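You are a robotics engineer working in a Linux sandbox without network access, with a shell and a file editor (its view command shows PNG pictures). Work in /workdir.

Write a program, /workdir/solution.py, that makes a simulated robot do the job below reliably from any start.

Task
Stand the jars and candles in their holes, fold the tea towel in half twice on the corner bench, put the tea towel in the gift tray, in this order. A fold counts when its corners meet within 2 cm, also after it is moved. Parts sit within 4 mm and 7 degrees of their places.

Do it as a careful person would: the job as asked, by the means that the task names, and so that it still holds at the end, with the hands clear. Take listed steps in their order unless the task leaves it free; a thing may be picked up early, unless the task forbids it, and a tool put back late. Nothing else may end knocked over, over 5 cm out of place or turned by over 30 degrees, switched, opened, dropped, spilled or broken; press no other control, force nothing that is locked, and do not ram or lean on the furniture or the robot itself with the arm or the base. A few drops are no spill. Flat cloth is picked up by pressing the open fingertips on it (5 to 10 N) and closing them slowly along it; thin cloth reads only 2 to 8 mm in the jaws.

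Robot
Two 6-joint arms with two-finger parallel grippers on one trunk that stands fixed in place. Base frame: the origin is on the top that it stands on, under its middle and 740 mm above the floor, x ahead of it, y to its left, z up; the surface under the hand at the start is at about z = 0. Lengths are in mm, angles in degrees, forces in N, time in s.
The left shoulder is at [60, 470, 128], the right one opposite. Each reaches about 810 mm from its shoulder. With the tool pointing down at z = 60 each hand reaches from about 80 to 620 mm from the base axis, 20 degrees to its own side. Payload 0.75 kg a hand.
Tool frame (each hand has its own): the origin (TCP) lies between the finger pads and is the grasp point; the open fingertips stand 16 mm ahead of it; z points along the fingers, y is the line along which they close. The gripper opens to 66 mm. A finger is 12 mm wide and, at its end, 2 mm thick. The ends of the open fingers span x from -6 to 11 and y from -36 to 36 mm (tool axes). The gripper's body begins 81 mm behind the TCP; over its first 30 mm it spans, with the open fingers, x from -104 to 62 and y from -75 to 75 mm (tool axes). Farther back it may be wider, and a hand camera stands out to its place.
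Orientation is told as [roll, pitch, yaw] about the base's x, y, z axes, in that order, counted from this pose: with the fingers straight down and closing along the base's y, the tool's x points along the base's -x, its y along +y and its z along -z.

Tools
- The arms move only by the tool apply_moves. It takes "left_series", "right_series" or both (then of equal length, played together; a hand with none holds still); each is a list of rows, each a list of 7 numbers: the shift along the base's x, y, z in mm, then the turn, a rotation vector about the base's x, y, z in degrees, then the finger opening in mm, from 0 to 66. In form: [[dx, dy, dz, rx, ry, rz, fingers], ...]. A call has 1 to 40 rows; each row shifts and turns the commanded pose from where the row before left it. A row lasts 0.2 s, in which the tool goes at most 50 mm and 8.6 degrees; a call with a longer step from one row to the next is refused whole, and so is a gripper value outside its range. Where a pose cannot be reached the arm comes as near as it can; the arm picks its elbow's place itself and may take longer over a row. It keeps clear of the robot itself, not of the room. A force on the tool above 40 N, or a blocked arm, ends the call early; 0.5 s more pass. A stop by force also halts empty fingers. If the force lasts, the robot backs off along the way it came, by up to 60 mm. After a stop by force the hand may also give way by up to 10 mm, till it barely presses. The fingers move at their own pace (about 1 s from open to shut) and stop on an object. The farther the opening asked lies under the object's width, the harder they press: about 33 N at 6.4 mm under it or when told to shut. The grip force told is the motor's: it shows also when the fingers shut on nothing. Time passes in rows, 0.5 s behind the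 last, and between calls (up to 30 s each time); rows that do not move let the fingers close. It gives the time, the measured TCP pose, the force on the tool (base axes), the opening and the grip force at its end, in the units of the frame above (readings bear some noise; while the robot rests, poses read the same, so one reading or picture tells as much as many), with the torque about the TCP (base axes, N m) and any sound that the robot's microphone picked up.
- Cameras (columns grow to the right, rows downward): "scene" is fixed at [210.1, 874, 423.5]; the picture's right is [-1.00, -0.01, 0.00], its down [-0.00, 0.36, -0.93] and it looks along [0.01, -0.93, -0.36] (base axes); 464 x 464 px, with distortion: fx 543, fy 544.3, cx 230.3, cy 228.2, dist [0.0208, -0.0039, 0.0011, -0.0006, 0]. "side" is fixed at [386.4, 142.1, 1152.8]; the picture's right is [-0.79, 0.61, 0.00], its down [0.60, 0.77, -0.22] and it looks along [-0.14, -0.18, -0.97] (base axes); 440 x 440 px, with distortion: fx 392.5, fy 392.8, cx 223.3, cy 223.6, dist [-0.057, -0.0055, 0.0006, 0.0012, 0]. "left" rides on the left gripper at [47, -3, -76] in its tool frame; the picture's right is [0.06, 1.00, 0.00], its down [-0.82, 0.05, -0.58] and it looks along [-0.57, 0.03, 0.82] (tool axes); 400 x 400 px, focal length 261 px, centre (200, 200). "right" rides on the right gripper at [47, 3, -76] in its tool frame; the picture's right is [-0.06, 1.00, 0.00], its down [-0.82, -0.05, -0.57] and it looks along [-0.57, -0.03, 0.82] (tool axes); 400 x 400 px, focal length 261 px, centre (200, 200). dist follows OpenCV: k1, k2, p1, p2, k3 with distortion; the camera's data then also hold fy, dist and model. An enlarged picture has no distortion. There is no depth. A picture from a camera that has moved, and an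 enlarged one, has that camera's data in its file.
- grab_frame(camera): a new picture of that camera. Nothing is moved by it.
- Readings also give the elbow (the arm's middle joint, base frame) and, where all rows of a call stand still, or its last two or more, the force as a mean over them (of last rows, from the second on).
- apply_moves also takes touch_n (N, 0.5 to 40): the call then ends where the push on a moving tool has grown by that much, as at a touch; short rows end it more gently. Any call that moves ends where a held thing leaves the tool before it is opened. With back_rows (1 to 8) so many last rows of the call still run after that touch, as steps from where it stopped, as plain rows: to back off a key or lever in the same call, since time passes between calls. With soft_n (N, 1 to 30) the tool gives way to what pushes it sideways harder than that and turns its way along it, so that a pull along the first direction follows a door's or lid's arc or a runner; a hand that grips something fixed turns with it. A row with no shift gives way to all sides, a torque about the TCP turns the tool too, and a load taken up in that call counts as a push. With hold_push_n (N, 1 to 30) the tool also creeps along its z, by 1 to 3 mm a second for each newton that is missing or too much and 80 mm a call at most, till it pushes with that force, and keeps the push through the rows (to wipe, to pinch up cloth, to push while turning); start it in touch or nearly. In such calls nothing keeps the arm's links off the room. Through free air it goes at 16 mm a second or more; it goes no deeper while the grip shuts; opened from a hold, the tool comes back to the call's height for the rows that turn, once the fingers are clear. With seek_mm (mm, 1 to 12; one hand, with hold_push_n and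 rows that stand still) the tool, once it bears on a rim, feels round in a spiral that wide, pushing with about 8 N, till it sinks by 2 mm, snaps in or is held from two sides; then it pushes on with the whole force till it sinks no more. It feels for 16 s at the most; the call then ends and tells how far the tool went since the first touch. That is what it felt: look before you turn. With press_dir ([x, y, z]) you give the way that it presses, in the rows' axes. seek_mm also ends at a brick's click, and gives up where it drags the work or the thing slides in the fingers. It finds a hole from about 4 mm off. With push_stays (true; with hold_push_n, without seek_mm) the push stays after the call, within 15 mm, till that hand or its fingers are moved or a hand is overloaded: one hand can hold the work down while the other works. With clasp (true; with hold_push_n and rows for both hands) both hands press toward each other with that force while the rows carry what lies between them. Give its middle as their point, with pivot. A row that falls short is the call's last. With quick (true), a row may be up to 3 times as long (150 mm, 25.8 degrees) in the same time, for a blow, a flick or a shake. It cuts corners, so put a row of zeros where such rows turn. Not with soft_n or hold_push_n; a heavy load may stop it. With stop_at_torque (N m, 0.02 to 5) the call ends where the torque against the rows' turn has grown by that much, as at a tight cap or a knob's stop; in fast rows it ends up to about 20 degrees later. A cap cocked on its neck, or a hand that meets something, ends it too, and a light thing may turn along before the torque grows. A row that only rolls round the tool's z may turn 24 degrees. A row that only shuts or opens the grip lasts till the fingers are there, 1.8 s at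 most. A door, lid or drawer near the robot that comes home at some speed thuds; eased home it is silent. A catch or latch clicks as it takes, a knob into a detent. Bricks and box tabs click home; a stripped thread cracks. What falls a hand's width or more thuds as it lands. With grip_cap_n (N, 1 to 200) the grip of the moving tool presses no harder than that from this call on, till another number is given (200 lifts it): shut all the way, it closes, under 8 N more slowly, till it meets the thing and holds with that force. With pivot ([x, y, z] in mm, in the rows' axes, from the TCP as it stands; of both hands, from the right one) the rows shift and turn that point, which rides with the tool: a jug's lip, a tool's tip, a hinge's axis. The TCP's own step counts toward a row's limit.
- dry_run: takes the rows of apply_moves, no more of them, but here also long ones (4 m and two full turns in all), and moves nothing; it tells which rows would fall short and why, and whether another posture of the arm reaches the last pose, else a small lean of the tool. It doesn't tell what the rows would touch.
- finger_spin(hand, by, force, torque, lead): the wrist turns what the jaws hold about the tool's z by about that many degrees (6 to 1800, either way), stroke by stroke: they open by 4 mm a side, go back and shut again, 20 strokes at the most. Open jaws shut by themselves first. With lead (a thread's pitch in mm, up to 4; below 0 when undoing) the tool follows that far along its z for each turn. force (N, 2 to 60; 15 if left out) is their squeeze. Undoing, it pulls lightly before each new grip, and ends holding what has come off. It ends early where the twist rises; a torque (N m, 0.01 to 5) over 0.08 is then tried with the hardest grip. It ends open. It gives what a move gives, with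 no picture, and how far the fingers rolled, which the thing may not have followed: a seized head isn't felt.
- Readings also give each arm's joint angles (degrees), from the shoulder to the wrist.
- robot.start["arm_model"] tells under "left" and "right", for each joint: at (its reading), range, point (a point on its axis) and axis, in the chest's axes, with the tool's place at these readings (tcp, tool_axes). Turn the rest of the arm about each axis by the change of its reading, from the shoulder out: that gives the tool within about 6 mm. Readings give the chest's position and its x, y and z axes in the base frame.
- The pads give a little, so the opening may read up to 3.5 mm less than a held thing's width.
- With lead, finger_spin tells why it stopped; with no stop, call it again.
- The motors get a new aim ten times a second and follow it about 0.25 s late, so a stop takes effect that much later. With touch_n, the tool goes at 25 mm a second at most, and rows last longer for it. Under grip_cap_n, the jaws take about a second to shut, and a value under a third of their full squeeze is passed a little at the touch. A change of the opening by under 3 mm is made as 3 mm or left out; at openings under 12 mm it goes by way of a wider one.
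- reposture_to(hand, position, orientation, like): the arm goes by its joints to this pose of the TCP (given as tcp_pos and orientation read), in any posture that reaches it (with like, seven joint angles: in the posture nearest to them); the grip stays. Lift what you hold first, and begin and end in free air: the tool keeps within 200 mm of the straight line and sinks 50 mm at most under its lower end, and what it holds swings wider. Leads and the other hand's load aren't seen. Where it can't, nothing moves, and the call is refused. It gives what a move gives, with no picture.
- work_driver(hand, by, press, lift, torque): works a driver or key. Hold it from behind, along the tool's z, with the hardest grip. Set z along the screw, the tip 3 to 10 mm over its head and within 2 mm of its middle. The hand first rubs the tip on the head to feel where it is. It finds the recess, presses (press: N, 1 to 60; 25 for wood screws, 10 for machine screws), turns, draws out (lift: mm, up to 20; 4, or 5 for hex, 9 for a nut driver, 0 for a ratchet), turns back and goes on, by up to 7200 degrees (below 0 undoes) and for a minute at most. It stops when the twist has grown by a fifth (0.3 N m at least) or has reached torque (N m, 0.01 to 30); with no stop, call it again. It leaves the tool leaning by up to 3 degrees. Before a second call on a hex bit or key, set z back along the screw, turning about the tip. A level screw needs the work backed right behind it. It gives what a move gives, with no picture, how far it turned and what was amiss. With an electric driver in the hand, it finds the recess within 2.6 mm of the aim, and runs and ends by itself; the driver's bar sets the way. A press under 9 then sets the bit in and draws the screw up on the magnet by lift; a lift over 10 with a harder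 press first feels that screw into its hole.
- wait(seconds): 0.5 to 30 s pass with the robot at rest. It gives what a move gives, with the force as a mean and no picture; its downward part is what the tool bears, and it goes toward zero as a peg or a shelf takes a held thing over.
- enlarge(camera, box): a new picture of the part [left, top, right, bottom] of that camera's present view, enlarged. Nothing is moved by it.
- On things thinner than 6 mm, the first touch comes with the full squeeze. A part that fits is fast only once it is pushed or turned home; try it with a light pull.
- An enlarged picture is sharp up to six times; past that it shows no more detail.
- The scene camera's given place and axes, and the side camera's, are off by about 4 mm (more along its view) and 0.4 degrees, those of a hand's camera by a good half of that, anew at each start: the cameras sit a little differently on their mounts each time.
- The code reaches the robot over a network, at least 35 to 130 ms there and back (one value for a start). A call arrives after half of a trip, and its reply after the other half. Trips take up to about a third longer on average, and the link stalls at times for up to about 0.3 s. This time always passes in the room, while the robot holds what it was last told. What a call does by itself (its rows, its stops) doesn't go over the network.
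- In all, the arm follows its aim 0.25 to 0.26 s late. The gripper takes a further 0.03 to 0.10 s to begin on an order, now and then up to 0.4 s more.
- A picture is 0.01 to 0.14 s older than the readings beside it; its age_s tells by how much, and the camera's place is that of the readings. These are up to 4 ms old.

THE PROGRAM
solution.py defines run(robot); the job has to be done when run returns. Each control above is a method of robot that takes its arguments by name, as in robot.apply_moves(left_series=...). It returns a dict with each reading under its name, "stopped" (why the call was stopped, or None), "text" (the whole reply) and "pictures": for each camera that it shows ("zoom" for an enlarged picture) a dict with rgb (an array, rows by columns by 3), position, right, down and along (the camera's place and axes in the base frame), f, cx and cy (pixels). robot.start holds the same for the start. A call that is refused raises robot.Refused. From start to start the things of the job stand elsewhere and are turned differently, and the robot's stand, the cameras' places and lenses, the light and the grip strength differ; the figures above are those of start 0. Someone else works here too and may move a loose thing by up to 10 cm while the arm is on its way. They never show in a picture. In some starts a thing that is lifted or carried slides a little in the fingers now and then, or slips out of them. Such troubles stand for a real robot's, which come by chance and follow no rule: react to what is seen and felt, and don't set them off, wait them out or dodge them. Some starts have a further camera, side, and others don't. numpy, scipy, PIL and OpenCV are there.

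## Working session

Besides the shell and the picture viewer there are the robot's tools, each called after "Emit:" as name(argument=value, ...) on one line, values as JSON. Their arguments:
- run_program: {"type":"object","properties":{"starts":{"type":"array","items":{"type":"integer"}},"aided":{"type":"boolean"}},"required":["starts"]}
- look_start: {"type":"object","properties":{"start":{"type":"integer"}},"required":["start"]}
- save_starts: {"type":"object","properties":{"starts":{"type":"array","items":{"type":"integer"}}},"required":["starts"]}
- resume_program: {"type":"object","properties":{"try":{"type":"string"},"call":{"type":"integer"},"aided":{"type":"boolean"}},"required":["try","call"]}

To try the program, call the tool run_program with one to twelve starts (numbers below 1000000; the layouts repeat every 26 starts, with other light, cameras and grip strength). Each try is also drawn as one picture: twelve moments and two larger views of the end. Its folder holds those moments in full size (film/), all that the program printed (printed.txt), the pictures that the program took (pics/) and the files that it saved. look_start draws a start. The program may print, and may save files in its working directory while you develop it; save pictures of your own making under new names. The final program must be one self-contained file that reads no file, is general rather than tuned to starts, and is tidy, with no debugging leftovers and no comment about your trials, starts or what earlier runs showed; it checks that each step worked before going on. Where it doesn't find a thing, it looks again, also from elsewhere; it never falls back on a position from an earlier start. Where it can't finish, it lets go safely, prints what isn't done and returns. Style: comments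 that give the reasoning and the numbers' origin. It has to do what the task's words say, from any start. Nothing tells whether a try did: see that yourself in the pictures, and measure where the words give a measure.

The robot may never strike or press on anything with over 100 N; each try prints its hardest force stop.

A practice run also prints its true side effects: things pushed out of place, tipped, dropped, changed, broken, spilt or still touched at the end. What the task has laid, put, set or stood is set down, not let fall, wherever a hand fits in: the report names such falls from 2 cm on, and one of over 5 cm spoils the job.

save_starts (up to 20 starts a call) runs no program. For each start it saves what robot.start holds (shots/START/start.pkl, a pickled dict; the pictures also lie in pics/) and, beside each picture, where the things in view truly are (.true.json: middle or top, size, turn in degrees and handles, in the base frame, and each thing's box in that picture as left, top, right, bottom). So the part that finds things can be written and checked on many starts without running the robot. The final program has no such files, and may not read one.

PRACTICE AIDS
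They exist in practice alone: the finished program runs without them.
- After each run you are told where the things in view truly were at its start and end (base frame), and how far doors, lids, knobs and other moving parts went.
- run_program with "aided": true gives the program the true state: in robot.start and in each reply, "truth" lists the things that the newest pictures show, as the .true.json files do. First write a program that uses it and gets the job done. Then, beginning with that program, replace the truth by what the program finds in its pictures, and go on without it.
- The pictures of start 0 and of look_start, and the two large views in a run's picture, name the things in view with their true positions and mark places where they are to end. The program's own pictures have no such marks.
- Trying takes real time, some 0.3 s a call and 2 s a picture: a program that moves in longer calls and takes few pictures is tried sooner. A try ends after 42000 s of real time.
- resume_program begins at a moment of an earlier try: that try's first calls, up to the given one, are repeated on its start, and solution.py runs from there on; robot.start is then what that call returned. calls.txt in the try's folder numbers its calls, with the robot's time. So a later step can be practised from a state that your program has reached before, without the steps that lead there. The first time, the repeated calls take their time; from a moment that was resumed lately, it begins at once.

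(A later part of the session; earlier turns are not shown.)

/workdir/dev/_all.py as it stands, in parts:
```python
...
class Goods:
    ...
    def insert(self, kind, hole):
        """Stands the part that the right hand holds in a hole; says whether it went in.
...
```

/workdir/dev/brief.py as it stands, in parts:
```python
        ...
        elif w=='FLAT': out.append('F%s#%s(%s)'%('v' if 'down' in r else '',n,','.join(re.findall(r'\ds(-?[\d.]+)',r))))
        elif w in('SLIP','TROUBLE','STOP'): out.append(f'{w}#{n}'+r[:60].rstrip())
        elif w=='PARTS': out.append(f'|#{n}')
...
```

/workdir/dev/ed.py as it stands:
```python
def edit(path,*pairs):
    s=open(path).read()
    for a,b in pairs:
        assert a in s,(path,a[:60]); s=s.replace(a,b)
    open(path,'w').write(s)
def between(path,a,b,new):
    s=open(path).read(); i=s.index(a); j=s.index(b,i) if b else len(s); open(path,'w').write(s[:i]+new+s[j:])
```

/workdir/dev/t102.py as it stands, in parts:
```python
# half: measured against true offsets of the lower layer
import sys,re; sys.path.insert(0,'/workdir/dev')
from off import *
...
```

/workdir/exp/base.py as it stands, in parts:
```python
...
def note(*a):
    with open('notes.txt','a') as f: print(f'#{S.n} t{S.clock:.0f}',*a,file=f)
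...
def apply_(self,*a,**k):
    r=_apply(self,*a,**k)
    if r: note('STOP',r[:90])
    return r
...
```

```bash
cd /workdir; python3 dev/brief.py 134; python3 dev/corn.py 134
```

```text
52: STOP#68 stopped in row 5 (right hand): the force on the tool change STOP#108 stopped in row 5 (right hand): the force on the tool change STOP#149 stopped in row 4 (right hand): the force on the tool change STOP#230 stopped in row 5 (right hand): the force on the tool change STOP#271 stopped in row 4 (right hand): the force on the tool change |#277 pull hang F#308(2.2,2.4) str24 F#320(-2.6,-2.0) H#335(7,4|m7) H#343(5,4|m3) H#351(6,4|m7) Q#383(11|141x199) Q#391(11|140x201) Q#421(69|143x210) Q#425(69|143x211) END t708
53: STOP#82 stopped in row 4 (right hand): the force on the tool change STOP#123 stopped in row 4 (right hand): the force on the tool change STOP#164 stopped in row 3 (right hand): the force on the tool change STOP#172 stopped in row 5 (right hand): the force on the tool change STOP#213 stopped in row 4 (right hand): the force on the tool change STOP#254 stopped in row 5 (right hand): the force on the tool change STOP#295 stopped in row 5 (right hand): the force on the tool change |#301 pull hang F#332(1.0,2.0) hang Fv#347(-2.6,-2.1) hang F#362(2.2,2.3) str23 F#374(-4.8,-4.6) str10 F#387(-1.1,-0.6) str11 F#400(-3.9,-3.9) H#415(5,5|m11) H#423(3,5|m9) H#431(4,5|m8) Q#463(6|140x200) Q#471(7|139x203) Q#501(9|144x203) Q#512(9|144x204) END t922
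56: STOP#82 stopped in row 3 (right hand): the force on the tool change STOP#90 stopped in row 4 (right hand): the force on the tool change STOP#131 stopped in row 4 (right hand): the force on the tool change STOP#172 stopped in row 5 (right hand): the force on the tool change STOP#213 stopped in row 4 (right hand): the force on the tool change STOP#254 stopped in row 5 (right hand): the force on the tool change STOP#309 stopped in row 6 (right hand): the force on the tool change |#315 pull hang F#346(3.4,3.7) hang Fv#361(-1.9,-1.6) hang F#376(1.6,1.6) str20 F#388(0.5,0.6) str16 F#401(-2.6,-2.7) H#416(5,17|m11) H#424(5,18|m6) H#432(4,18|m7) Q#464(66|142x201) Q#472(87|141x201) STOP#480 stopped in row 4 (left hand): the held thing left the tool; SLIP#480 ['stow', 'take_quarter', 'carry'] 0.6 65.9 set_down Q#484(85|143x198) SLIP#491 ['stow', 'take_quarter', 'sweep'] 0.0 65.9 set_down Q#495(81|142x198) SLIP#502 ['stow', 'take_quarter', 'sweep'] 0.3 65.9 set_down Q#506(78|142x198) SLIP#513 ['stow', 'take_quarter', 'sweep'] 0.0 65.9 set_down Q#517(75|142x196) pull pull pull shak pull pull pull shak pull pull- shak wide hang F#676(0.2,1.2) str14 F#688(-1.8,-1.2) H#703(10,16|m8) H#711(10,13|m4) H#719(11,13|m10) Q#752(21|146x201) Q#760(22|144x204) SLIP#767 ['stow', 'take_quarter', 'sweep'] 0.0 65.9 set_down Q#771(23|144x203) SLIP#778 ['stow', 'take_quarter', 'sweep'] 0.0 65.9 set_down Q#782(22|143x203) SLIP#790 ['stow', 'take_quarter', 'carry'] 0.0 65.9 set_down Q#794(22|144x203) SLIP#801 ['stow', 'take_quarter', 'sweep'] 0.0 65.9 set_down Q#805(22|144x202) pull pull pull shak hang- pull hang- hang- pull hang- hang hang Fv#923(1.4,1.2) hang F#938(2.7,1.9) str24 F#951(-3.0,-3.4) H#966(21,24|m18) H#974(20,28|m14) H#982(20,27|m14) Q#1014(45|148x201) Q#1022(43|147x203) SLIP#1029 ['stow',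 'take_quarter', 'sweep'] 0.0 65.9 set_down Q#1033(43|147x203) SLIP#1040 ['stow', 'take_quarter', 'sweep'] 0.0 65.9 set_down Q#1044(44|149x202) SLIP#1051 ['stow', 'take_quarter', 'sweep'] 0.0 65.9 set_down Q#1055(44|149x201) SLIP#1062 ['stow', 'take_quarter', 'sweep'] 0.0 65.9 set_down Q#1066(44|148x202) pull pull pull- shak pull TROUBLE#1122 the arms are in each other's way set_down END t2221
58: STOP#74 stopped in row 5 (right hand): the force on the tool change STOP#114 stopped in row 5 (right hand): the force on the tool change STOP#195 stopped in row 5 (right hand): the force on the tool change STOP#236 stopped in row 6 (right hand): the force on the tool change STOP#276 stopped in row 5 (right hand): the force on the tool change |#282 pull hang F#313(1.2,2.2) hang Fv#328(-2.2,-1.6) open Fv#339(-2.3,-1.5) hang F#354(0.6,1.3) str16 F#366(-4.5,-4.0) H#381(5,5|m11) H#389(5,5|m12) Q#421(16|141x203) Q#429(14|139x207) Q#459(10|142x202) Q#463(10|142x202) END t846
60: STOP#75 stopped in row 5 (right hand): the force on the tool change STOP#84 stopped in row 6 (right hand): the force on the tool change STOP#93 stopped in row 5 (right hand): the force on the tool change STOP#134 stopped in row 5 (right hand): the force on the tool change STOP#175 stopped in row 2 (right hand): the force on the tool change STOP#264 stopped in row 5 (right hand): the force on the tool change STOP#305 stopped in row 5 (right hand): the force on the tool change |#311 pull hang F#342(2.1,1.8) str22 F#355(-2.5,-2.8) H#370(11,3|m7) H#378(7,3|m7) H#386(8,3|m8) Q#418(9|139x202) Q#426(9|139x203) Q#458(11|142x204) Q#469(10|143x205) END t792
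66: STOP#86 stopped in row 3 (right hand): the force on the tool change STOP#135 stopped in row 5 (right hand): the force on the tool change STOP#176 stopped in row 5 (right hand): the force on the tool change STOP#217 stopped in row 3 (right hand): the force on the tool change STOP#225 stopped in row 3 (right hand): the force on the tool change STOP#233 stopped in row 3 (right hand): the force on the tool change STOP#281 stopped in row 5 (right hand): the force on the tool change STOP#328 stopped in row 5 (right hand): the force on the tool change |#334 pull hang F#365(1.8,3.1) str25 F#378(-3.1,-1.9) H#393(3,5|m7) H#401(5,5|m6) Q#433(13|141x202) Q#441(24|140x199) Q#472(11|143x203) Q#483(11|143x204) END t796
67: STOP#72 stopped in row 5 (right hand): the force on the tool change STOP#113 stopped in row 4 (right hand): the force on the tool change STOP#154 stopped in row 5 (right hand): the force on the tool change STOP#195 stopped in row 4 (right hand): the force on the tool change STOP#203 stopped in row 3 (right hand): the force on the tool change STOP#211 stopped in row 4 (right hand): the force on the tool change STOP#219 stopped in row 4 (right hand): the force on the tool change STOP#260 stopped in row 5 (right hand): the force on the tool change STOP#301 stopped in row 5 (right hand): the force on the tool change |#315 pull hang F#349(3.3,3.3) hang Fv#364(-2.3,-2.1) open Fv#375(-2.3,-1.9) hang F#390(1.8,1.9) str21 F#404(-3.7,-3.8) H#419(3,5|m11) H#427(4,4|m6) H#435(5,4|m8) Q#468(10|140x202) Q#476(11|140x201) SLIP#502 ['fold_and_stow', 'stow', 'lay_in_bay', 'carry'] 23.9 3.1 set_down Q#508(35|148x217) pull pull pull shak wide hang F#597(-1.2,-2.1) H#612(11,4|m8) H#620(6,2|m8) H#628(14,2|m8) Q#660(16|141x203) Q#668(16|140x202) SLIP#694 ['fold_and_stow', 'stow', 'lay_in_bay',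 'carry'] 23.9 3.8 set_down Q#700(37|148x219) pull pull pull shak pull pull pull shak pull pull pull- STOP#835 stopped in row 8 (left hand): the force on the tool passed SLIP#835 ['spread', 'shake_out', 'carry'] 2.9 66.1 set_down pull pull pull STOP#882 stopped in row 4 (left hand): the held thing left the tool; shak pull pull- shak pull pull- shak pull pull pull- shak pull hang hang Fv#1020(0.0,-0.3) open- hang F#1040(1.4,1.1) str18 F#1053(-2.9,-3.4) H#1068(50,15|m14) H#1076(51,14|m9) H#1084(51,14|m10) Q#1117(34|141x202) Q#1125(34|141x200) SLIP#1151 ['fold_and_stow', 'stow', 'lay_in_bay', 'carry'] 23.9 3.1 set_down Q#1157(34|149x215) pull pull pull STOP#1202 stopped in row 7 (left hand): the held thing left the tool; shak pull pull hang hang pull pull- shak pull pull- shak pull pull pull shak TROUBLE#1367 the tea towel cannot be spread out set_down END t2988
69: STOP#74 stopped in row 5 (right hand): the force on the tool change STOP#114 stopped in row 5 (right hand): the force on the tool change STOP#154 stopped in row 5 (right hand): the force on the tool change STOP#194 stopped in row 5 (right hand): the force on the tool change STOP#234 stopped in row 5 (right hand): the force on the tool change STOP#284 stopped in row 5 (right hand): the force on the tool change |#290 pull hang hang Fv#336(-2.5,-2.2) hang F#351(2.0,1.6) str21 F#365(-3.5,-3.2) H#380(5,6|m12) H#388(7,5|m13) Q#420(13|142x203) Q#428(12|140x203) SLIP#435 ['stow', 'take_quarter', 'sweep'] 0.0 65.9 set_down Q#439(12|141x202) SLIP#446 ['stow', 'take_quarter', 'sweep'] 0.0 65.9 set_down Q#450(13|142x201) SLIP#457 ['stow', 'take_quarter', 'sweep'] 0.0 65.9 set_down Q#461(12|142x202) SLIP#468 ['stow', 'take_quarter', 'sweep'] 0.0 65.9 set_down Q#472(12|142x202) pull pull pull shak pull pull pull shak pull pull-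 shak pull hang Fv#633(-4.1,-1.4) open- STOP#643 stopped in row 8 (right hand): the held thing left the tool hang F#654(0.9,1.3) str17 F#666(-1.7,-1.8) H#681(48,3|m7) H#689(48,2|m7) Q#721(33|141x199) Q#729(33|140x201) Q#759(31|143x206) Q#770(31|143x206) END t1487
52 half top-bottom: left [0. 3.] right [-4.  2.] w 262
  fold2  c3( -5, -3,z 8) c0(  3, -6,z 1) c1(  3, -3,z 4) max 11 141x199
  turn   c3( -0, -3,z 9) c0(  4, -7,z 1) c1(  3, -4,z 4) max 11 140x201
  bay    c3(  7,-16,z 9) c0(-10,-68,z 7) c1( -3, -3,z 7) max 69 143x210
53 half top-bottom: left [2. 3.] right [-4.  3.] w 265
  fold2  c3( -3, -4,z 6) c0(  1, -6,z 1) c1(  0, -2,z 2) max 7 140x200
  bay    c3(  2, -9,z11) c0( -2, -2,z 7) c1(  0, -4,z 9) max 9 144x203
56 half top-bottom: left [-2.  3.] right [-16.  -9.] w 260
  fold2  c3( -2,-62,z23) c0(  0, -4,z 1) c1(  1,  1,z 4) max 66 142x201
  turn   c3( -6,-85,z16) c0(  3, -5,z 1) c1(  2,  1,z 4) max 88 141x201
  turn   c3( -5,-79,z17) c0(  4, -5,z 1) c1(  4,  1,z 4) max 81 142x198
  turn   c3( -6,-75,z18) c0(  5, -5,z 1) c1(  5,  1,z 4) max 79 142x198
56 half top-bottom: left [ 4. -9.] right [-13.   4.] w 266
  fold2  c3(-11, -5,z 2) c0(  7, -7,z13) c1(  1, -6,z19) max 21 146x201
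  turn   c3(-11, -6,z 2) c0(  9, -9,z12) c1(  4, -7,z19) max 23 144x204
56 half top-bottom: left [-14. -13.] right [-14. -23.] w 265
  fold2  c3(-12,-33,z 6) c0(-14, 12,z 4) c1( -1, -1,z11) max 45 148x201
  turn   c3( -9,-34,z 7) c0( -9,  9,z 3) c1( -1, -2,z11) max 43 147x203
58 half top-bottom: left [-3.  3.] right [-5.  3.] w 262
  fold2  c3( -8, -3,z 6) c0(  5, -6,z 1) c1(  8, -2,z 4) max 16 141x203
  turn   c3( -6, -4,z 6) c0(  7, -9,z 1) c1(  8, -4,z 4) max 15 139x207
  bay    c3(  1,-10,z12) c0(  2, -7,z 7) c1(  3, -5,z10) max 10 142x202
60 half top-bottom: left [-0.  1.] right [-2.  2.] w 269
  fold2  c3( -1, -2,z 7) c0(  5,  2,z 1) c1(  5,  3,z 4) max 9 139x202
  bay    c3(  7, -9,z11) c0( -0, -1,z 7) c1(  2, -2,z10) max 11 142x204
66 half top-bottom: left [-0.  5.] right [-5. -0.] w 263
  fold2  c3( -0, -5,z 8) c0( 11, -8,z 1) c1( 11, -6,z 5) max 14 141x202
  turn   c3(-13, -2,z10) c0( 10, -7,z 1) c1( 10, -5,z 5) max 25 140x199
  bay    c3(  2,-11,z12) c0(  3, -7,z 7) c1(  5, -6,z10) max 11 143x203
67 half top-bottom: left [-0.  5.] right [-2.  4.] w 265
  fold2  c3(  1, -4,z10) c0(  6, -3,z 1) c1(  6,  2,z 3) max 10 140x202
  bay    c3( -2,  9,z 1) c0( 26, 25,z 4) c1( 13, 11,z 2) max 36 148x217
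67 half top-bottom: left [ 1. -2.] right [-1.  2.] w 259
  fold2  c3(  4, -4,z16) c0( 10, -3,z 1) c1( 10, -2,z 3) max 16 141x203
  bay    c3( -4,  7,z 1) c0( 29, 24,z 2) c1( 17, 13,z 1) max 38 148x219
67 half top-bottom: left [38. 35.] right [-4.  8.] w 235
  fold2  c3( -2, -5,z11) c0( -3,  2,z14) c1(-13,-15,z30) max 35 141x202
  turn   c3(  1, -4,z11) c0( -3,  5,z11) c1(-13,-15,z31) max 34 141x200
  bay    c3(-13,-15,z 1) c0(-23,-26,z 3) c1(-24, -9,z 1) max 34 149x215
69 half top-bottom: left [1. 7.] right [-3.  5.] w 268
  fold2  c3(  0, -3,z 6) c0( 12, -5,z 2) c1(  9,  0,z 3) max 13 142x203
  turn   c3( -2, -4,z 5) c0(  7,-10,z 2) c1(  4, -2,z 2) max 12 140x203
69 half top-bottom: left [37. 31.] right [-0. -2.] w 239
  fold2  c3(  0,  3,z 2) c0( -2, -3,z12) c1(-12,-15,z27) max 33 141x199
  bay    c3(  1,  5,z 8) c0( -2,  3,z17) c1(  5,-17,z31) max 32 143x206
```

```bash
cd /workdir; python3 - <<'EOF'
import sys; sys.path.insert(0,'/workdir/dev')
from ed import *
edit('/workdir/exp/base.py',("    if r: note('STOP',r[:90])","    if r and 'as was asked' not in r: note('STOP',r[:90])\n    if 'out of reach' in self.reply['text']: note('REACH',[l for l in self.reply['text'].split('\\n') if 'out of reach' in l][0][:5],[l for l in self.reply['text'].split('\\n') if 'out of reach' in l][0].split('(',1)[-1][:70])"))
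edit('/workdir/dev/brief.py',("        elif w in('SLIP','TROUBLE','STOP')","        elif w=='STOP' and 'tool change' in r: pass\n        elif w in('SLIP','TROUBLE','STOP','REACH')"))
EOF
sed -n '/^#497 /,/^#506 /p' runs/134_start67/log.txt | cut -c1-260; grep -n "FLAT\|hang_out\|open_ear" runs/134_start56/notes.txt | head -8 | cut -c1-170; grep -n "LOOK\|FLAT\|hang_out\|open_ear" runs/134_start69/notes.txt | head -14 | cut -c1-190
```

```text
#497 t=878.8 apply left_s=1 l [332.4, 46.2, 41.4] [-16.2, -34.7, -69.1] F[1.2, -1.3, 1.3] o23.9 g0.0
#498 t=880.5 apply left_s=5 l [326.5, 70.4, 107.1] [-16.2, -35.1, -69.2] F[5.1, -4.3, -1.7] o23.9 g0.0
#499 t=883.7 apply left_s=13 l [300.6, 330.3, 282.0] [-1.6, -1.2, -1.5] F[-0.3, 0.5, -3.4] o23.9 g0.1
#500 t=887.3 apply right_=15 r [356.2, 1.0, 274.0] [-17.5, -21.8, 102.9] F[-4.5, -5.7, -5.0] o3.1 g29.9
#501 t=891.0 apply right_=15 r [398.2, -282.6, 265.8] [0.3, -17.7, 153.1] F[6.8, 3.3, 2.4] o3.1 g29.8
#502 t=894.8 apply right_=23 r [334.3, -456.7, 116.5] [-16.4, -18.7, 158.5] F[3.2, -0.4, 1.4] o3.1 g29.9
   TEXT ['right hand out of reach, approached as far as the arm can: row 16 (row 16: joint 6 at its end (1 is at the shoulder); short by 14.0 mm and 5.0 degrees)']
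#503 t=895.9 apply left_s=2 l [304.2, 328.6, 279.9] [-1.2, -0.8, -1.4] F[-3.7, 2.0, -3.3] o66.1 g0.0
#504 t=902.5 apply right_=30 r [426.3, -0.6, 34.5] [-20.1, -17.5, 160.0] F[-7.3, -5.3, 1.6] o3.1 g30.2
#505 t=903.9 apply right_=1 r [428.0, -0.8, 34.5] [-20.3, -17.3, 160.3] F[-1.1, -1.5, 2.0] o43.6 g0.0
#506 t=905.5 apply right_=4 r [427.5, -1.9, 76.1] [-18.1, -18.2, 159.6] F[-0.4, 0.7, -4.2] o43.6 g0.0
14:#341 t515 hang_out [C1(486,127,0)L99,C-1(465,-99,0)L279] -> True open 44.2 44.5
16:#346 t520 FLAT {l:Layer(197,37,0)a-3.1n15s3.4, r:Layer(204,32,0)a-2.4n13s3.7} up ears [5, 4]
17:#356 t553 hang_out [C-1(211,148,0)L308,C1(198,-83,0)L331] -> True open 44.2 44.5
19:#361 t558 FLAT {l:Layer(202,10,0)a2.5n10s-1.9, r:Layer(208,6,0)a2.9n10s-1.6} down ears [0, 7]
20:#371 t590 hang_out [C-1(193,125,0)L257,C1(213,-111,0)L231] -> True open 44.2 44.2
22:#376 t595 FLAT {l:Layer(206,-10,0)a5.5n11s1.6, r:Layer(213,-14,0)a5.6n13s1.6} up ears [1, 1]
25:#388 t617 FLAT {l:Layer(198,-4,0)a5.2n11s0.5, r:Layer(205,-6,0)a5.2n13s0.6} up ears [1, 3]
28:#401 t639 FLAT {l:Layer(197,10,0)a3.5n13s-2.6, r:Layer(204,7,0)a3.6n15s-2.7} up ears [1, 3]
1:#38 t71 LOOK [14, 15, 16, 17] (456,-1,1) (385,-119,1) (425,-248,1) (542,-23,8) gaps [137, 253, 89, 135, 248, 184]
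10:#295 t422 LOOK [83, 84, 85, 86] (456,-1,1) (385,-119,1) (425,-248,1) (542,-23,8) gaps [137, 253, 89, 135, 248, 184]
13:#306 t446 LOOK [87, 88, 89, 90] (500,136,1) (312,-5,1) (127,-68,1) (506,-133,1) gaps [235, 384, 269, 195, 425, 232]
14:#316 t482 hang_out [C1(504,117,0)L52,C-1(507,-114,0)L363] -> True open 44.0 44.0
15:#321 t487 LOOK [91, 92, 93, 94] (521,128,22) (166,117,7) (174,-153,1) (425,-102,1) gaps [355, 256, 250, 270, 447, 339]
16:#331 t520 hang_out [C-1(162,104,0)L340,C1(172,-134,0)L293] -> True open 44.0 43.7
17:#336 t525 LOOK [95, 96, 97, 98] (199,123,9) (456,135,8) (445,-133,3) (218,-143,5) gaps [257, 227, 266, 268, 355, 365]
18:#336 t525 FLAT {l:Layer(207,-8,0)a3.2n10s-2.5, r:Layer(209,-11,0)a3.8n12s-2.2} down ears [3, 3]
19:#346 t560 hang_out [C-1(195,106,0)L331,C1(216,-125,0)L225] -> True open 43.7 44.0
20:#351 t564 LOOK [99, 100, 101, 102] (459,139,10) (194,110,1) (215,-162,1) (432,-121,11) gaps [266, 221, 261, 272, 387, 331]
21:#351 t564 FLAT {l:Layer(205,-21,0)a4.4n12s2.0, r:Layer(206,-24,0)a4.8n13s1.6} up ears [1, 1]
23:#365 t589 LOOK [103, 104, 105, 106] (455,135,10) (194,117,1) (217,-153,1) (440,-134,6) gaps [261, 223, 269, 270, 373, 351]
24:#365 t589 FLAT {l:Layer(206,-13,0)a3.1n10s-3.5, r:Layer(208,-15,0)a3.6n12s-3.2} up ears [1, 0]
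46:#477 t821 LOOK [125, 126, 127, 128] (554,-46,2) (551,-53,2) (546,-55,3) (543,-51,5) gaps [7, 5, 12, 5, 12, 8]
```

```bash
cd /workdir && wc -l src/* && cat src/85_fold*
```

```text
   170 src/10_core.py
    39 src/15_bias.py
   210 src/20_motion.py
   226 src/30_picture.py
   175 src/40_tray.py
   129 src/45_eyes.py
    46 src/50_survey.py
    61 src/52_tray_move.py
   213 src/55_parts_sight.py
   351 src/60_parts.py
   302 src/70_cloth_sight.py
    49 src/72_stack_sight.py
   137 src/75_site.py
   424 src/80_spread.py
   231 src/85_fold.py
   150 src/88_stow.py
    61 src/90_run.py
  2974 total


# ---------------------------------------------------------------- folding

# Half the size of the towel after one fold and after two: across the stripes, and along them.
HALF_SIZE, QUARTER_SIZE = vec(WIDTH / 2, LENGTH / 4), vec(WIDTH / 4, LENGTH / 4)


class Flap:
    """The hands' poses for the second fold, which turns the near side of the half over to the far one.

    `place` tells where the cloth lies that is so far along from the crease and across from the near
    edge; `angle` points across; `shifts` tell how far beside that each hand sees it. The fingers are
    rolled toward the cloth that hangs from them."""

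    # How far along, and how deep, each hand holds the edge.
    GRIPS = {LEFT: (165, 28), RIGHT: (9, 20)}

    def __init__(self, place, angle, shifts=None):
        self.angle = angle
        self.place = lambda hand, along, across: place(along, across) + (shifts[hand] if shifts else 0)

    def right(self, along, across, height, roll, lean=25):
        return tipped(RIGHT, self.place(RIGHT, along, across) + height * UP, self.angle, roll, [lean])

    def under(self, along, across, height=4, opening=66, roll=55):
        """The left hand with one finger under the edge."""
        return tipped(LEFT, self.place(LEFT, along, across) + height * UP, self.angle, roll, [25], opening)

    def swung(self, angle, height=None, beyond=0, opening=0):
        """Both hands with the edge swung over by that angle. The cloth's bend takes 14 mm off the way."""
        poses = {}
        # The left hand stands up early on the way, or its wrist would pass through the straight posture.
        for hand, first_roll, leans in ((LEFT, 45, (25, 14, 18, 30)), (RIGHT, 10, (25, 28, 32, 35))):
            along, depth = self.GRIPS[hand]
            start, end = self.place(hand, along, depth), self.place(hand, along, WIDTH - depth)
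            out, up, _ = toward(angle)
            place = start + (1 - out) / 2 * (end - start) + (beyond - 14 * angle / 180) * toward(self.angle)
            poses[hand] = tipped(hand, place + (height or 10 + 0.4 * up * norm(end - start)) * UP, self.angle,
                                 np.interp(angle, (0, 90, 180), (first_roll, 0, -32)),
                                 np.interp(angle, (0, 30, 75, 180), leans) + np.arange(0, 19, 2), opening)
        return poses

    def raised_edge(self):
        """The right hand holding the edge up, and the left one about to reach under it."""
        return {RIGHT: self.right(17, 24, 33, -15, 30), LEFT: self.under(50, -10)}

    def key_steps(self):
        return [{RIGHT: self.right(9, 2, 2, 2, 15)}, self.raised_edge(), {LEFT: self.under(165, 28, opening=50)},
                *map(self.swung, (15, 30, 45, 90)), self.swung(180, 11), self.swung(180, 12, 35, 20)]


class Folder(Spreader):
    """Folds the flat towel twice."""

    def stretch(self, spots, by):
        """Presses the two hands on these spots and moves them apart by that much, as measured."""
        out = {hand: unit(spots[hand] - spots[OTHER[hand]]) for hand in HANDS}
        if not self.press_on({hand: [spots[hand], spots[hand] + by / 2 * out[hand]] for hand in HANDS}, 5):
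            return
        goals = {hand: self.tip(hand) @ out[hand] + by / 2 for hand in HANDS}
        for _ in range(4):
            left = {hand: max(goals[hand] - self.tip(hand) @ out[hand], 0) for hand in HANDS}
            if sum(left.values()) < 1:
                break
            self.body.shift({hand: left[hand] * out[hand] for hand in HANDS}, rows=3, hold_push_n=5)
        self.lift_off(HANDS)

    def unshear(self, layers):
        """Takes out the shear by which the towel's ends would miss each other; gives its layers, or None.

        The weave keeps a shear even as it hangs. A pull along the shorter diagonal undoes it
        between the fingers; the first 4 mm of the pull spring back. The aim lies 8 mm to the side that
        makes up for the longer way which the outer layer has to go round the second fold."""
        shear = lambda: np.radians(np.mean([layer.shear for layer in layers.values()]))
        first, far = shear(), max(min(layer.own[:, 0].max() for layer in layers.values()) - 15, 212)
        for _ in range(3):
            miss = first * LENGTH + (shear() - first) * (far - 20) + 8
            if abs(miss) < 6:
                break
            us = {LEFT: 20, RIGHT: far} if miss > 0 else {LEFT: far, RIGHT: 20}
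            self.stretch({hand: layers[hand].at(us[hand], 115 * SIDE[hand]) for hand in HANDS}, 4 + 0.85 * abs(miss))
            if not (layers := self.flat_layers(self.look())):
                break
        return layers

    def fold_across(self, layers):
        """The first fold: hangs the towel from its middle line and lays it down away from the robot; gives its middle.

        The far half, with the kink left from spreading, comes to lie below."""
        edges = {hand: layers[hand].at(LENGTH / 2 + 1, SIDE[hand] * WIDTH / 2) for hand in HANDS}
        ways = lambda: {hand: self.edge_grips(edges[hand], -SIDE[hand] * layers[hand].v) for hand in HANDS}
        above = {hand: lifted(path[0], 90) for hand, path in self.site.best_ways(ways(), PINCH)[0].items()}
        shifts = self.sight(above, layers, edges)
        edges = {hand: edges[hand] + shifts[hand] for hand in HANDS}
        if not (poses := self.take_up(ways(), again=0)):
            raise Slip
        ridge, across = (edges[LEFT] + edges[RIGHT]) / 2, unit(edges[LEFT] - edges[RIGHT])
        spans = {hand: (0, (place + axes @ TIP - ridge) @ across + SIDE[hand]) for hand, (place, axes) in poses.items()}
        start = (ridge - self.lane_middle) @ toward(self.lane_angle)
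        pose = lambda place, roll=0: self.facing_poses(place, self.lane_angle, spans, roll)
        # The hems meet the bench at a height of 182, on a gentle slope, so that even curled corners trail
        # and do not tuck under. The fingers end tipped toward the cloth, so that the ridge is laid flat too.
        laying = lambda middle: [pose(middle + along * toward(self.lane_angle) + height * UP, roll) for along, height, roll in (
            (-190, 215, 0), (-188, 192, 0), (-140, 177, 0), (-95, 158, 0), (-62, 137, 0), (-30, 108, 0),
            (15, 62, 0), (50, 30, -20), (80, 14, -45), (103, 36, -45))]
        middles = [self.in_lane(along, across) for along in range(-45, 46, 10) for across in range(-24, 25, 6)]
        costs = self.site.crowding(middles, self.lane_angle + 90, HALF_SIZE + [6, 10]) + [
            0.01 * norm(middle - self.in_lane(-10, 0)) for middle in middles]
        middle = cheapest(middles, costs, lambda middle: self.site.lack(laying(middle)[:1] + laying(middle)[-3:], 24))
        steps = laying(middle)
        self.carry([pose(self.in_lane(start, 0, 150)), pose(self.in_lane(start, 0, 215)), steps[0]], speed=110, rest=4)
        self.carry(steps[1:-1], speed=100)
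        self.body.fingers(HANDS, [24])
        self.carry([steps[-1], pose(middle + 103 * toward(self.lane_angle) + 100 * UP, -10)], speed=100)
        return middle

    def measure_half(self, middle, angle):
        """The half that should lie there, with its open end to the left of `angle`."""
        picture = self.look_over(LEFT, rectangle(middle, angle, HALF_SIZE + 20, 3))
        cloth = Cloth([picture], 4.0)
        top = top_layer(cloth, toward(angle - 90))
        return top and Half(top, cloth)

    def measure_quarter(self, middle, angle, hand=LEFT, height=6.0):
        """The folded towel that should lie there, with its open end to the left of `angle`."""
        picture = self.look_over(hand, rectangle(middle, angle, QUARTER_SIZE + 30, 3))
        cloth = Cloth([picture], height)
        return Quarter(cloth, angle) if cloth.mask.any() else None

    def slide_to(self, half, start, goal, handles):
        """Presses both hands on the folded towel and draws it from one pose to another."""
        way = self.site.way_for(half, start, goal, handles)
        # The fingers part a little as they go, which keeps the cloth between them taut.
        return self.drag({hand: [middle + turn_z(angle) @ (handle + 5 * i / len(way) * unit(handle)) + 3 * UP
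                                 for i, (middle, angle) in enumerate(way)] for hand, handle in handles.items()})

    def flap_lack(self, middle, angle):
        """How far the hands fall short of making the second fold on a half that lies so."""
        def place(along, across):
            return middle + turn_z(angle) @ vec(vec(across, along) - HALF_SIZE, 0)

        return self.site.lack(Flap(place, angle).key_steps(), 40)

    def turn_half(self, half):
        """Turns the half so that a stripe faces the robot, at a place where the hands can fold it; gives it, or None."""
        poses = [(vec(x, y, 0), angle) for x in range(270, 371, 10) for y in range(-20, 221, 10) for angle in range(-30, 31, 5)]
        costs = [self.site.crowding(middle, angle, HALF_SIZE + [0, 15]) + 0.03 * abs(angle - 5) + 0.01 * norm(middle - [315, 60, 0])
                 for middle, angle in poses]
        goal = cheapest(poses, costs, lambda pose: max(self.flap_lack(pose[0], pose[1] + off) for off in (-6, 6)))
        # At these corners the fingers pull most of the cloth after them, and push little ahead.
        handles = {hand: SIDE[hand] * vec(100, 62, 0) for hand in HANDS}
        for _ in range(3):
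            start = half.middle, half.angle
            half = self.measure_half(*(goal if self.slide_to(HALF_SIZE, start, goal, handles) else start))
            if not half or self.flap_lack(half.middle, half.angle) < 4:
                return half
        return None

    def fold_once(self, strict):
        """Spreads the towel and folds it in half; gives the half, or None. If `strict`, it has to leave a margin."""
        layers = self.unshear(self.spread())
        half = layers and self.measure_half(self.fold_across(layers), self.lane_angle + 90)
        return None if half and strict and not half.true else half

    def sweep(self, poses, opening, inward):
        """Grips an edge: one finger stays on the cloth while the other sweeps in along the bench."""
        self.touch_down(poses, opening, 6)
        openings = [*range(opening, 11, -4), 0]
        rows = [vec(inward * (before - after) / 2, 0, 0, 0, after).tolist() for before, after in zip(openings, openings[1:])]
        if self.body.apply({hand: rows for hand in poses}, hold_push_n=6):
            self.body.fingers(poses, [0, 0])
        if self.empty(poses):
            raise Slip

    def fold_over(self, half):
        """The second fold: takes the near edge at both ends and turns it over.

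        The right hand sweeps the edge up at the crease, where the layers are one. That opens
        the way for a finger of the left hand, which runs along under both layers to the corner."""
        body, top = self.body, half.top
        layers = dict.fromkeys(HANDS, top)
        shifts = self.sight(Flap(half.at, half.angle).swung(90, 90), layers,
                            {hand: half.at(along, depth) for hand, (along, depth) in Flap.GRIPS.items()})
        flap = Flap(half.at, half.angle, shifts)
        self.sweep({RIGHT: flap.right(9, 2, 2, 2.15, 15)}, 40, top.v)
        poses = flap.raised_edge()
        self.carry([{RIGHT: poses[RIGHT]}], speed=80)
        # Wide open, the upper finger comes down well above the raised edge and beyond it.
        body.travel({LEFT: flap.under(100, -20, 50)}, opening=66, height=100)
        self.come_down({LEFT: poses[LEFT]})
        self.carry([{LEFT: flap.under(50, 30)}], speed=60)
        self.carry([{LEFT: flap.under(110, 30), RIGHT: flap.right(9, 20, 20, 10)}], speed=60, rest=0)
        self.carry([{LEFT: flap.under(165, 28)}], speed=60)
        for opening, roll in ((53, 55), (40, 53), (30, 50), (20, 47), (12, 45), (0, 45)):
            self.carry([{LEFT: flap.under(165, 28, 5, opening, roll)}], opening=opening, rest=0)
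        body.fingers([LEFT], [0, 0])
        if self.empty(HANDS):
            raise Slip
        self.carry([flap.swung(angle) for angle in range(15, 91, 15)], speed=100, rest=2)
        views = self.views()
        near_side = [flap.place(LEFT, *spot) for spot in product(range(90, 190, 4), range(0, 80, 4))]
        if views[LEFT].at(views[LEFT].ink, np.array(near_side)).mean() > 0.03:
            # The lower layer has stayed behind, so the upper one is laid back on it.
            self.carry([flap.swung(60), flap.swung(30), flap.swung(0, 8)], speed=100)
            self.carry([flap.swung(0, 8, 0, 24)], opening=24)
            self.carry([flap.swung(0, 8, -40, 24), flap.swung(0, 70, -45, 24)], speed=50)
            raise Slip
        # Lifting the edge drags the far side by up to 25 mm, so the landing is aimed anew.
        far_side = {hand: half.at(along, WIDTH - depth) for hand, (along, depth) in Flap.GRIPS.items()}
        seen = self.shifts_seen(views, layers, far_side, 30)
        flap = Flap(half.at, half.angle, {hand: shifts[hand] if seen[hand] is None else seen[hand] for hand in HANDS})
        self.carry([flap.swung(angle) for angle in range(105, 151, 15)], speed=100, rest=0)
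        self.carry([flap.swung(165), flap.swung(180, 11)], speed=60)
        self.carry([flap.swung(180, 11, 0, 20)], opening=20)
        self.carry([flap.swung(180, 12, 35, 20), flap.swung(180, 70, 40, 20)], speed=50)

    def fold_again(self, half):
        """Makes the second fold, as long as there is a neat half to make it on; gives the result, or None."""
        for _ in range(4):
            if half and half.neat and self.flap_lack(half.middle, half.angle) >= 4:
                half = self.turn_half(half)
            if not (half and half.neat):
                break
            try:
                self.fold_over(half)
                return self.measure_quarter(half.at(LENGTH / 4, 3 * WIDTH / 4), half.angle)
            except Slip:
                self.set_down()
                half = self.measure_half(half.middle, half.angle)
        return None
```

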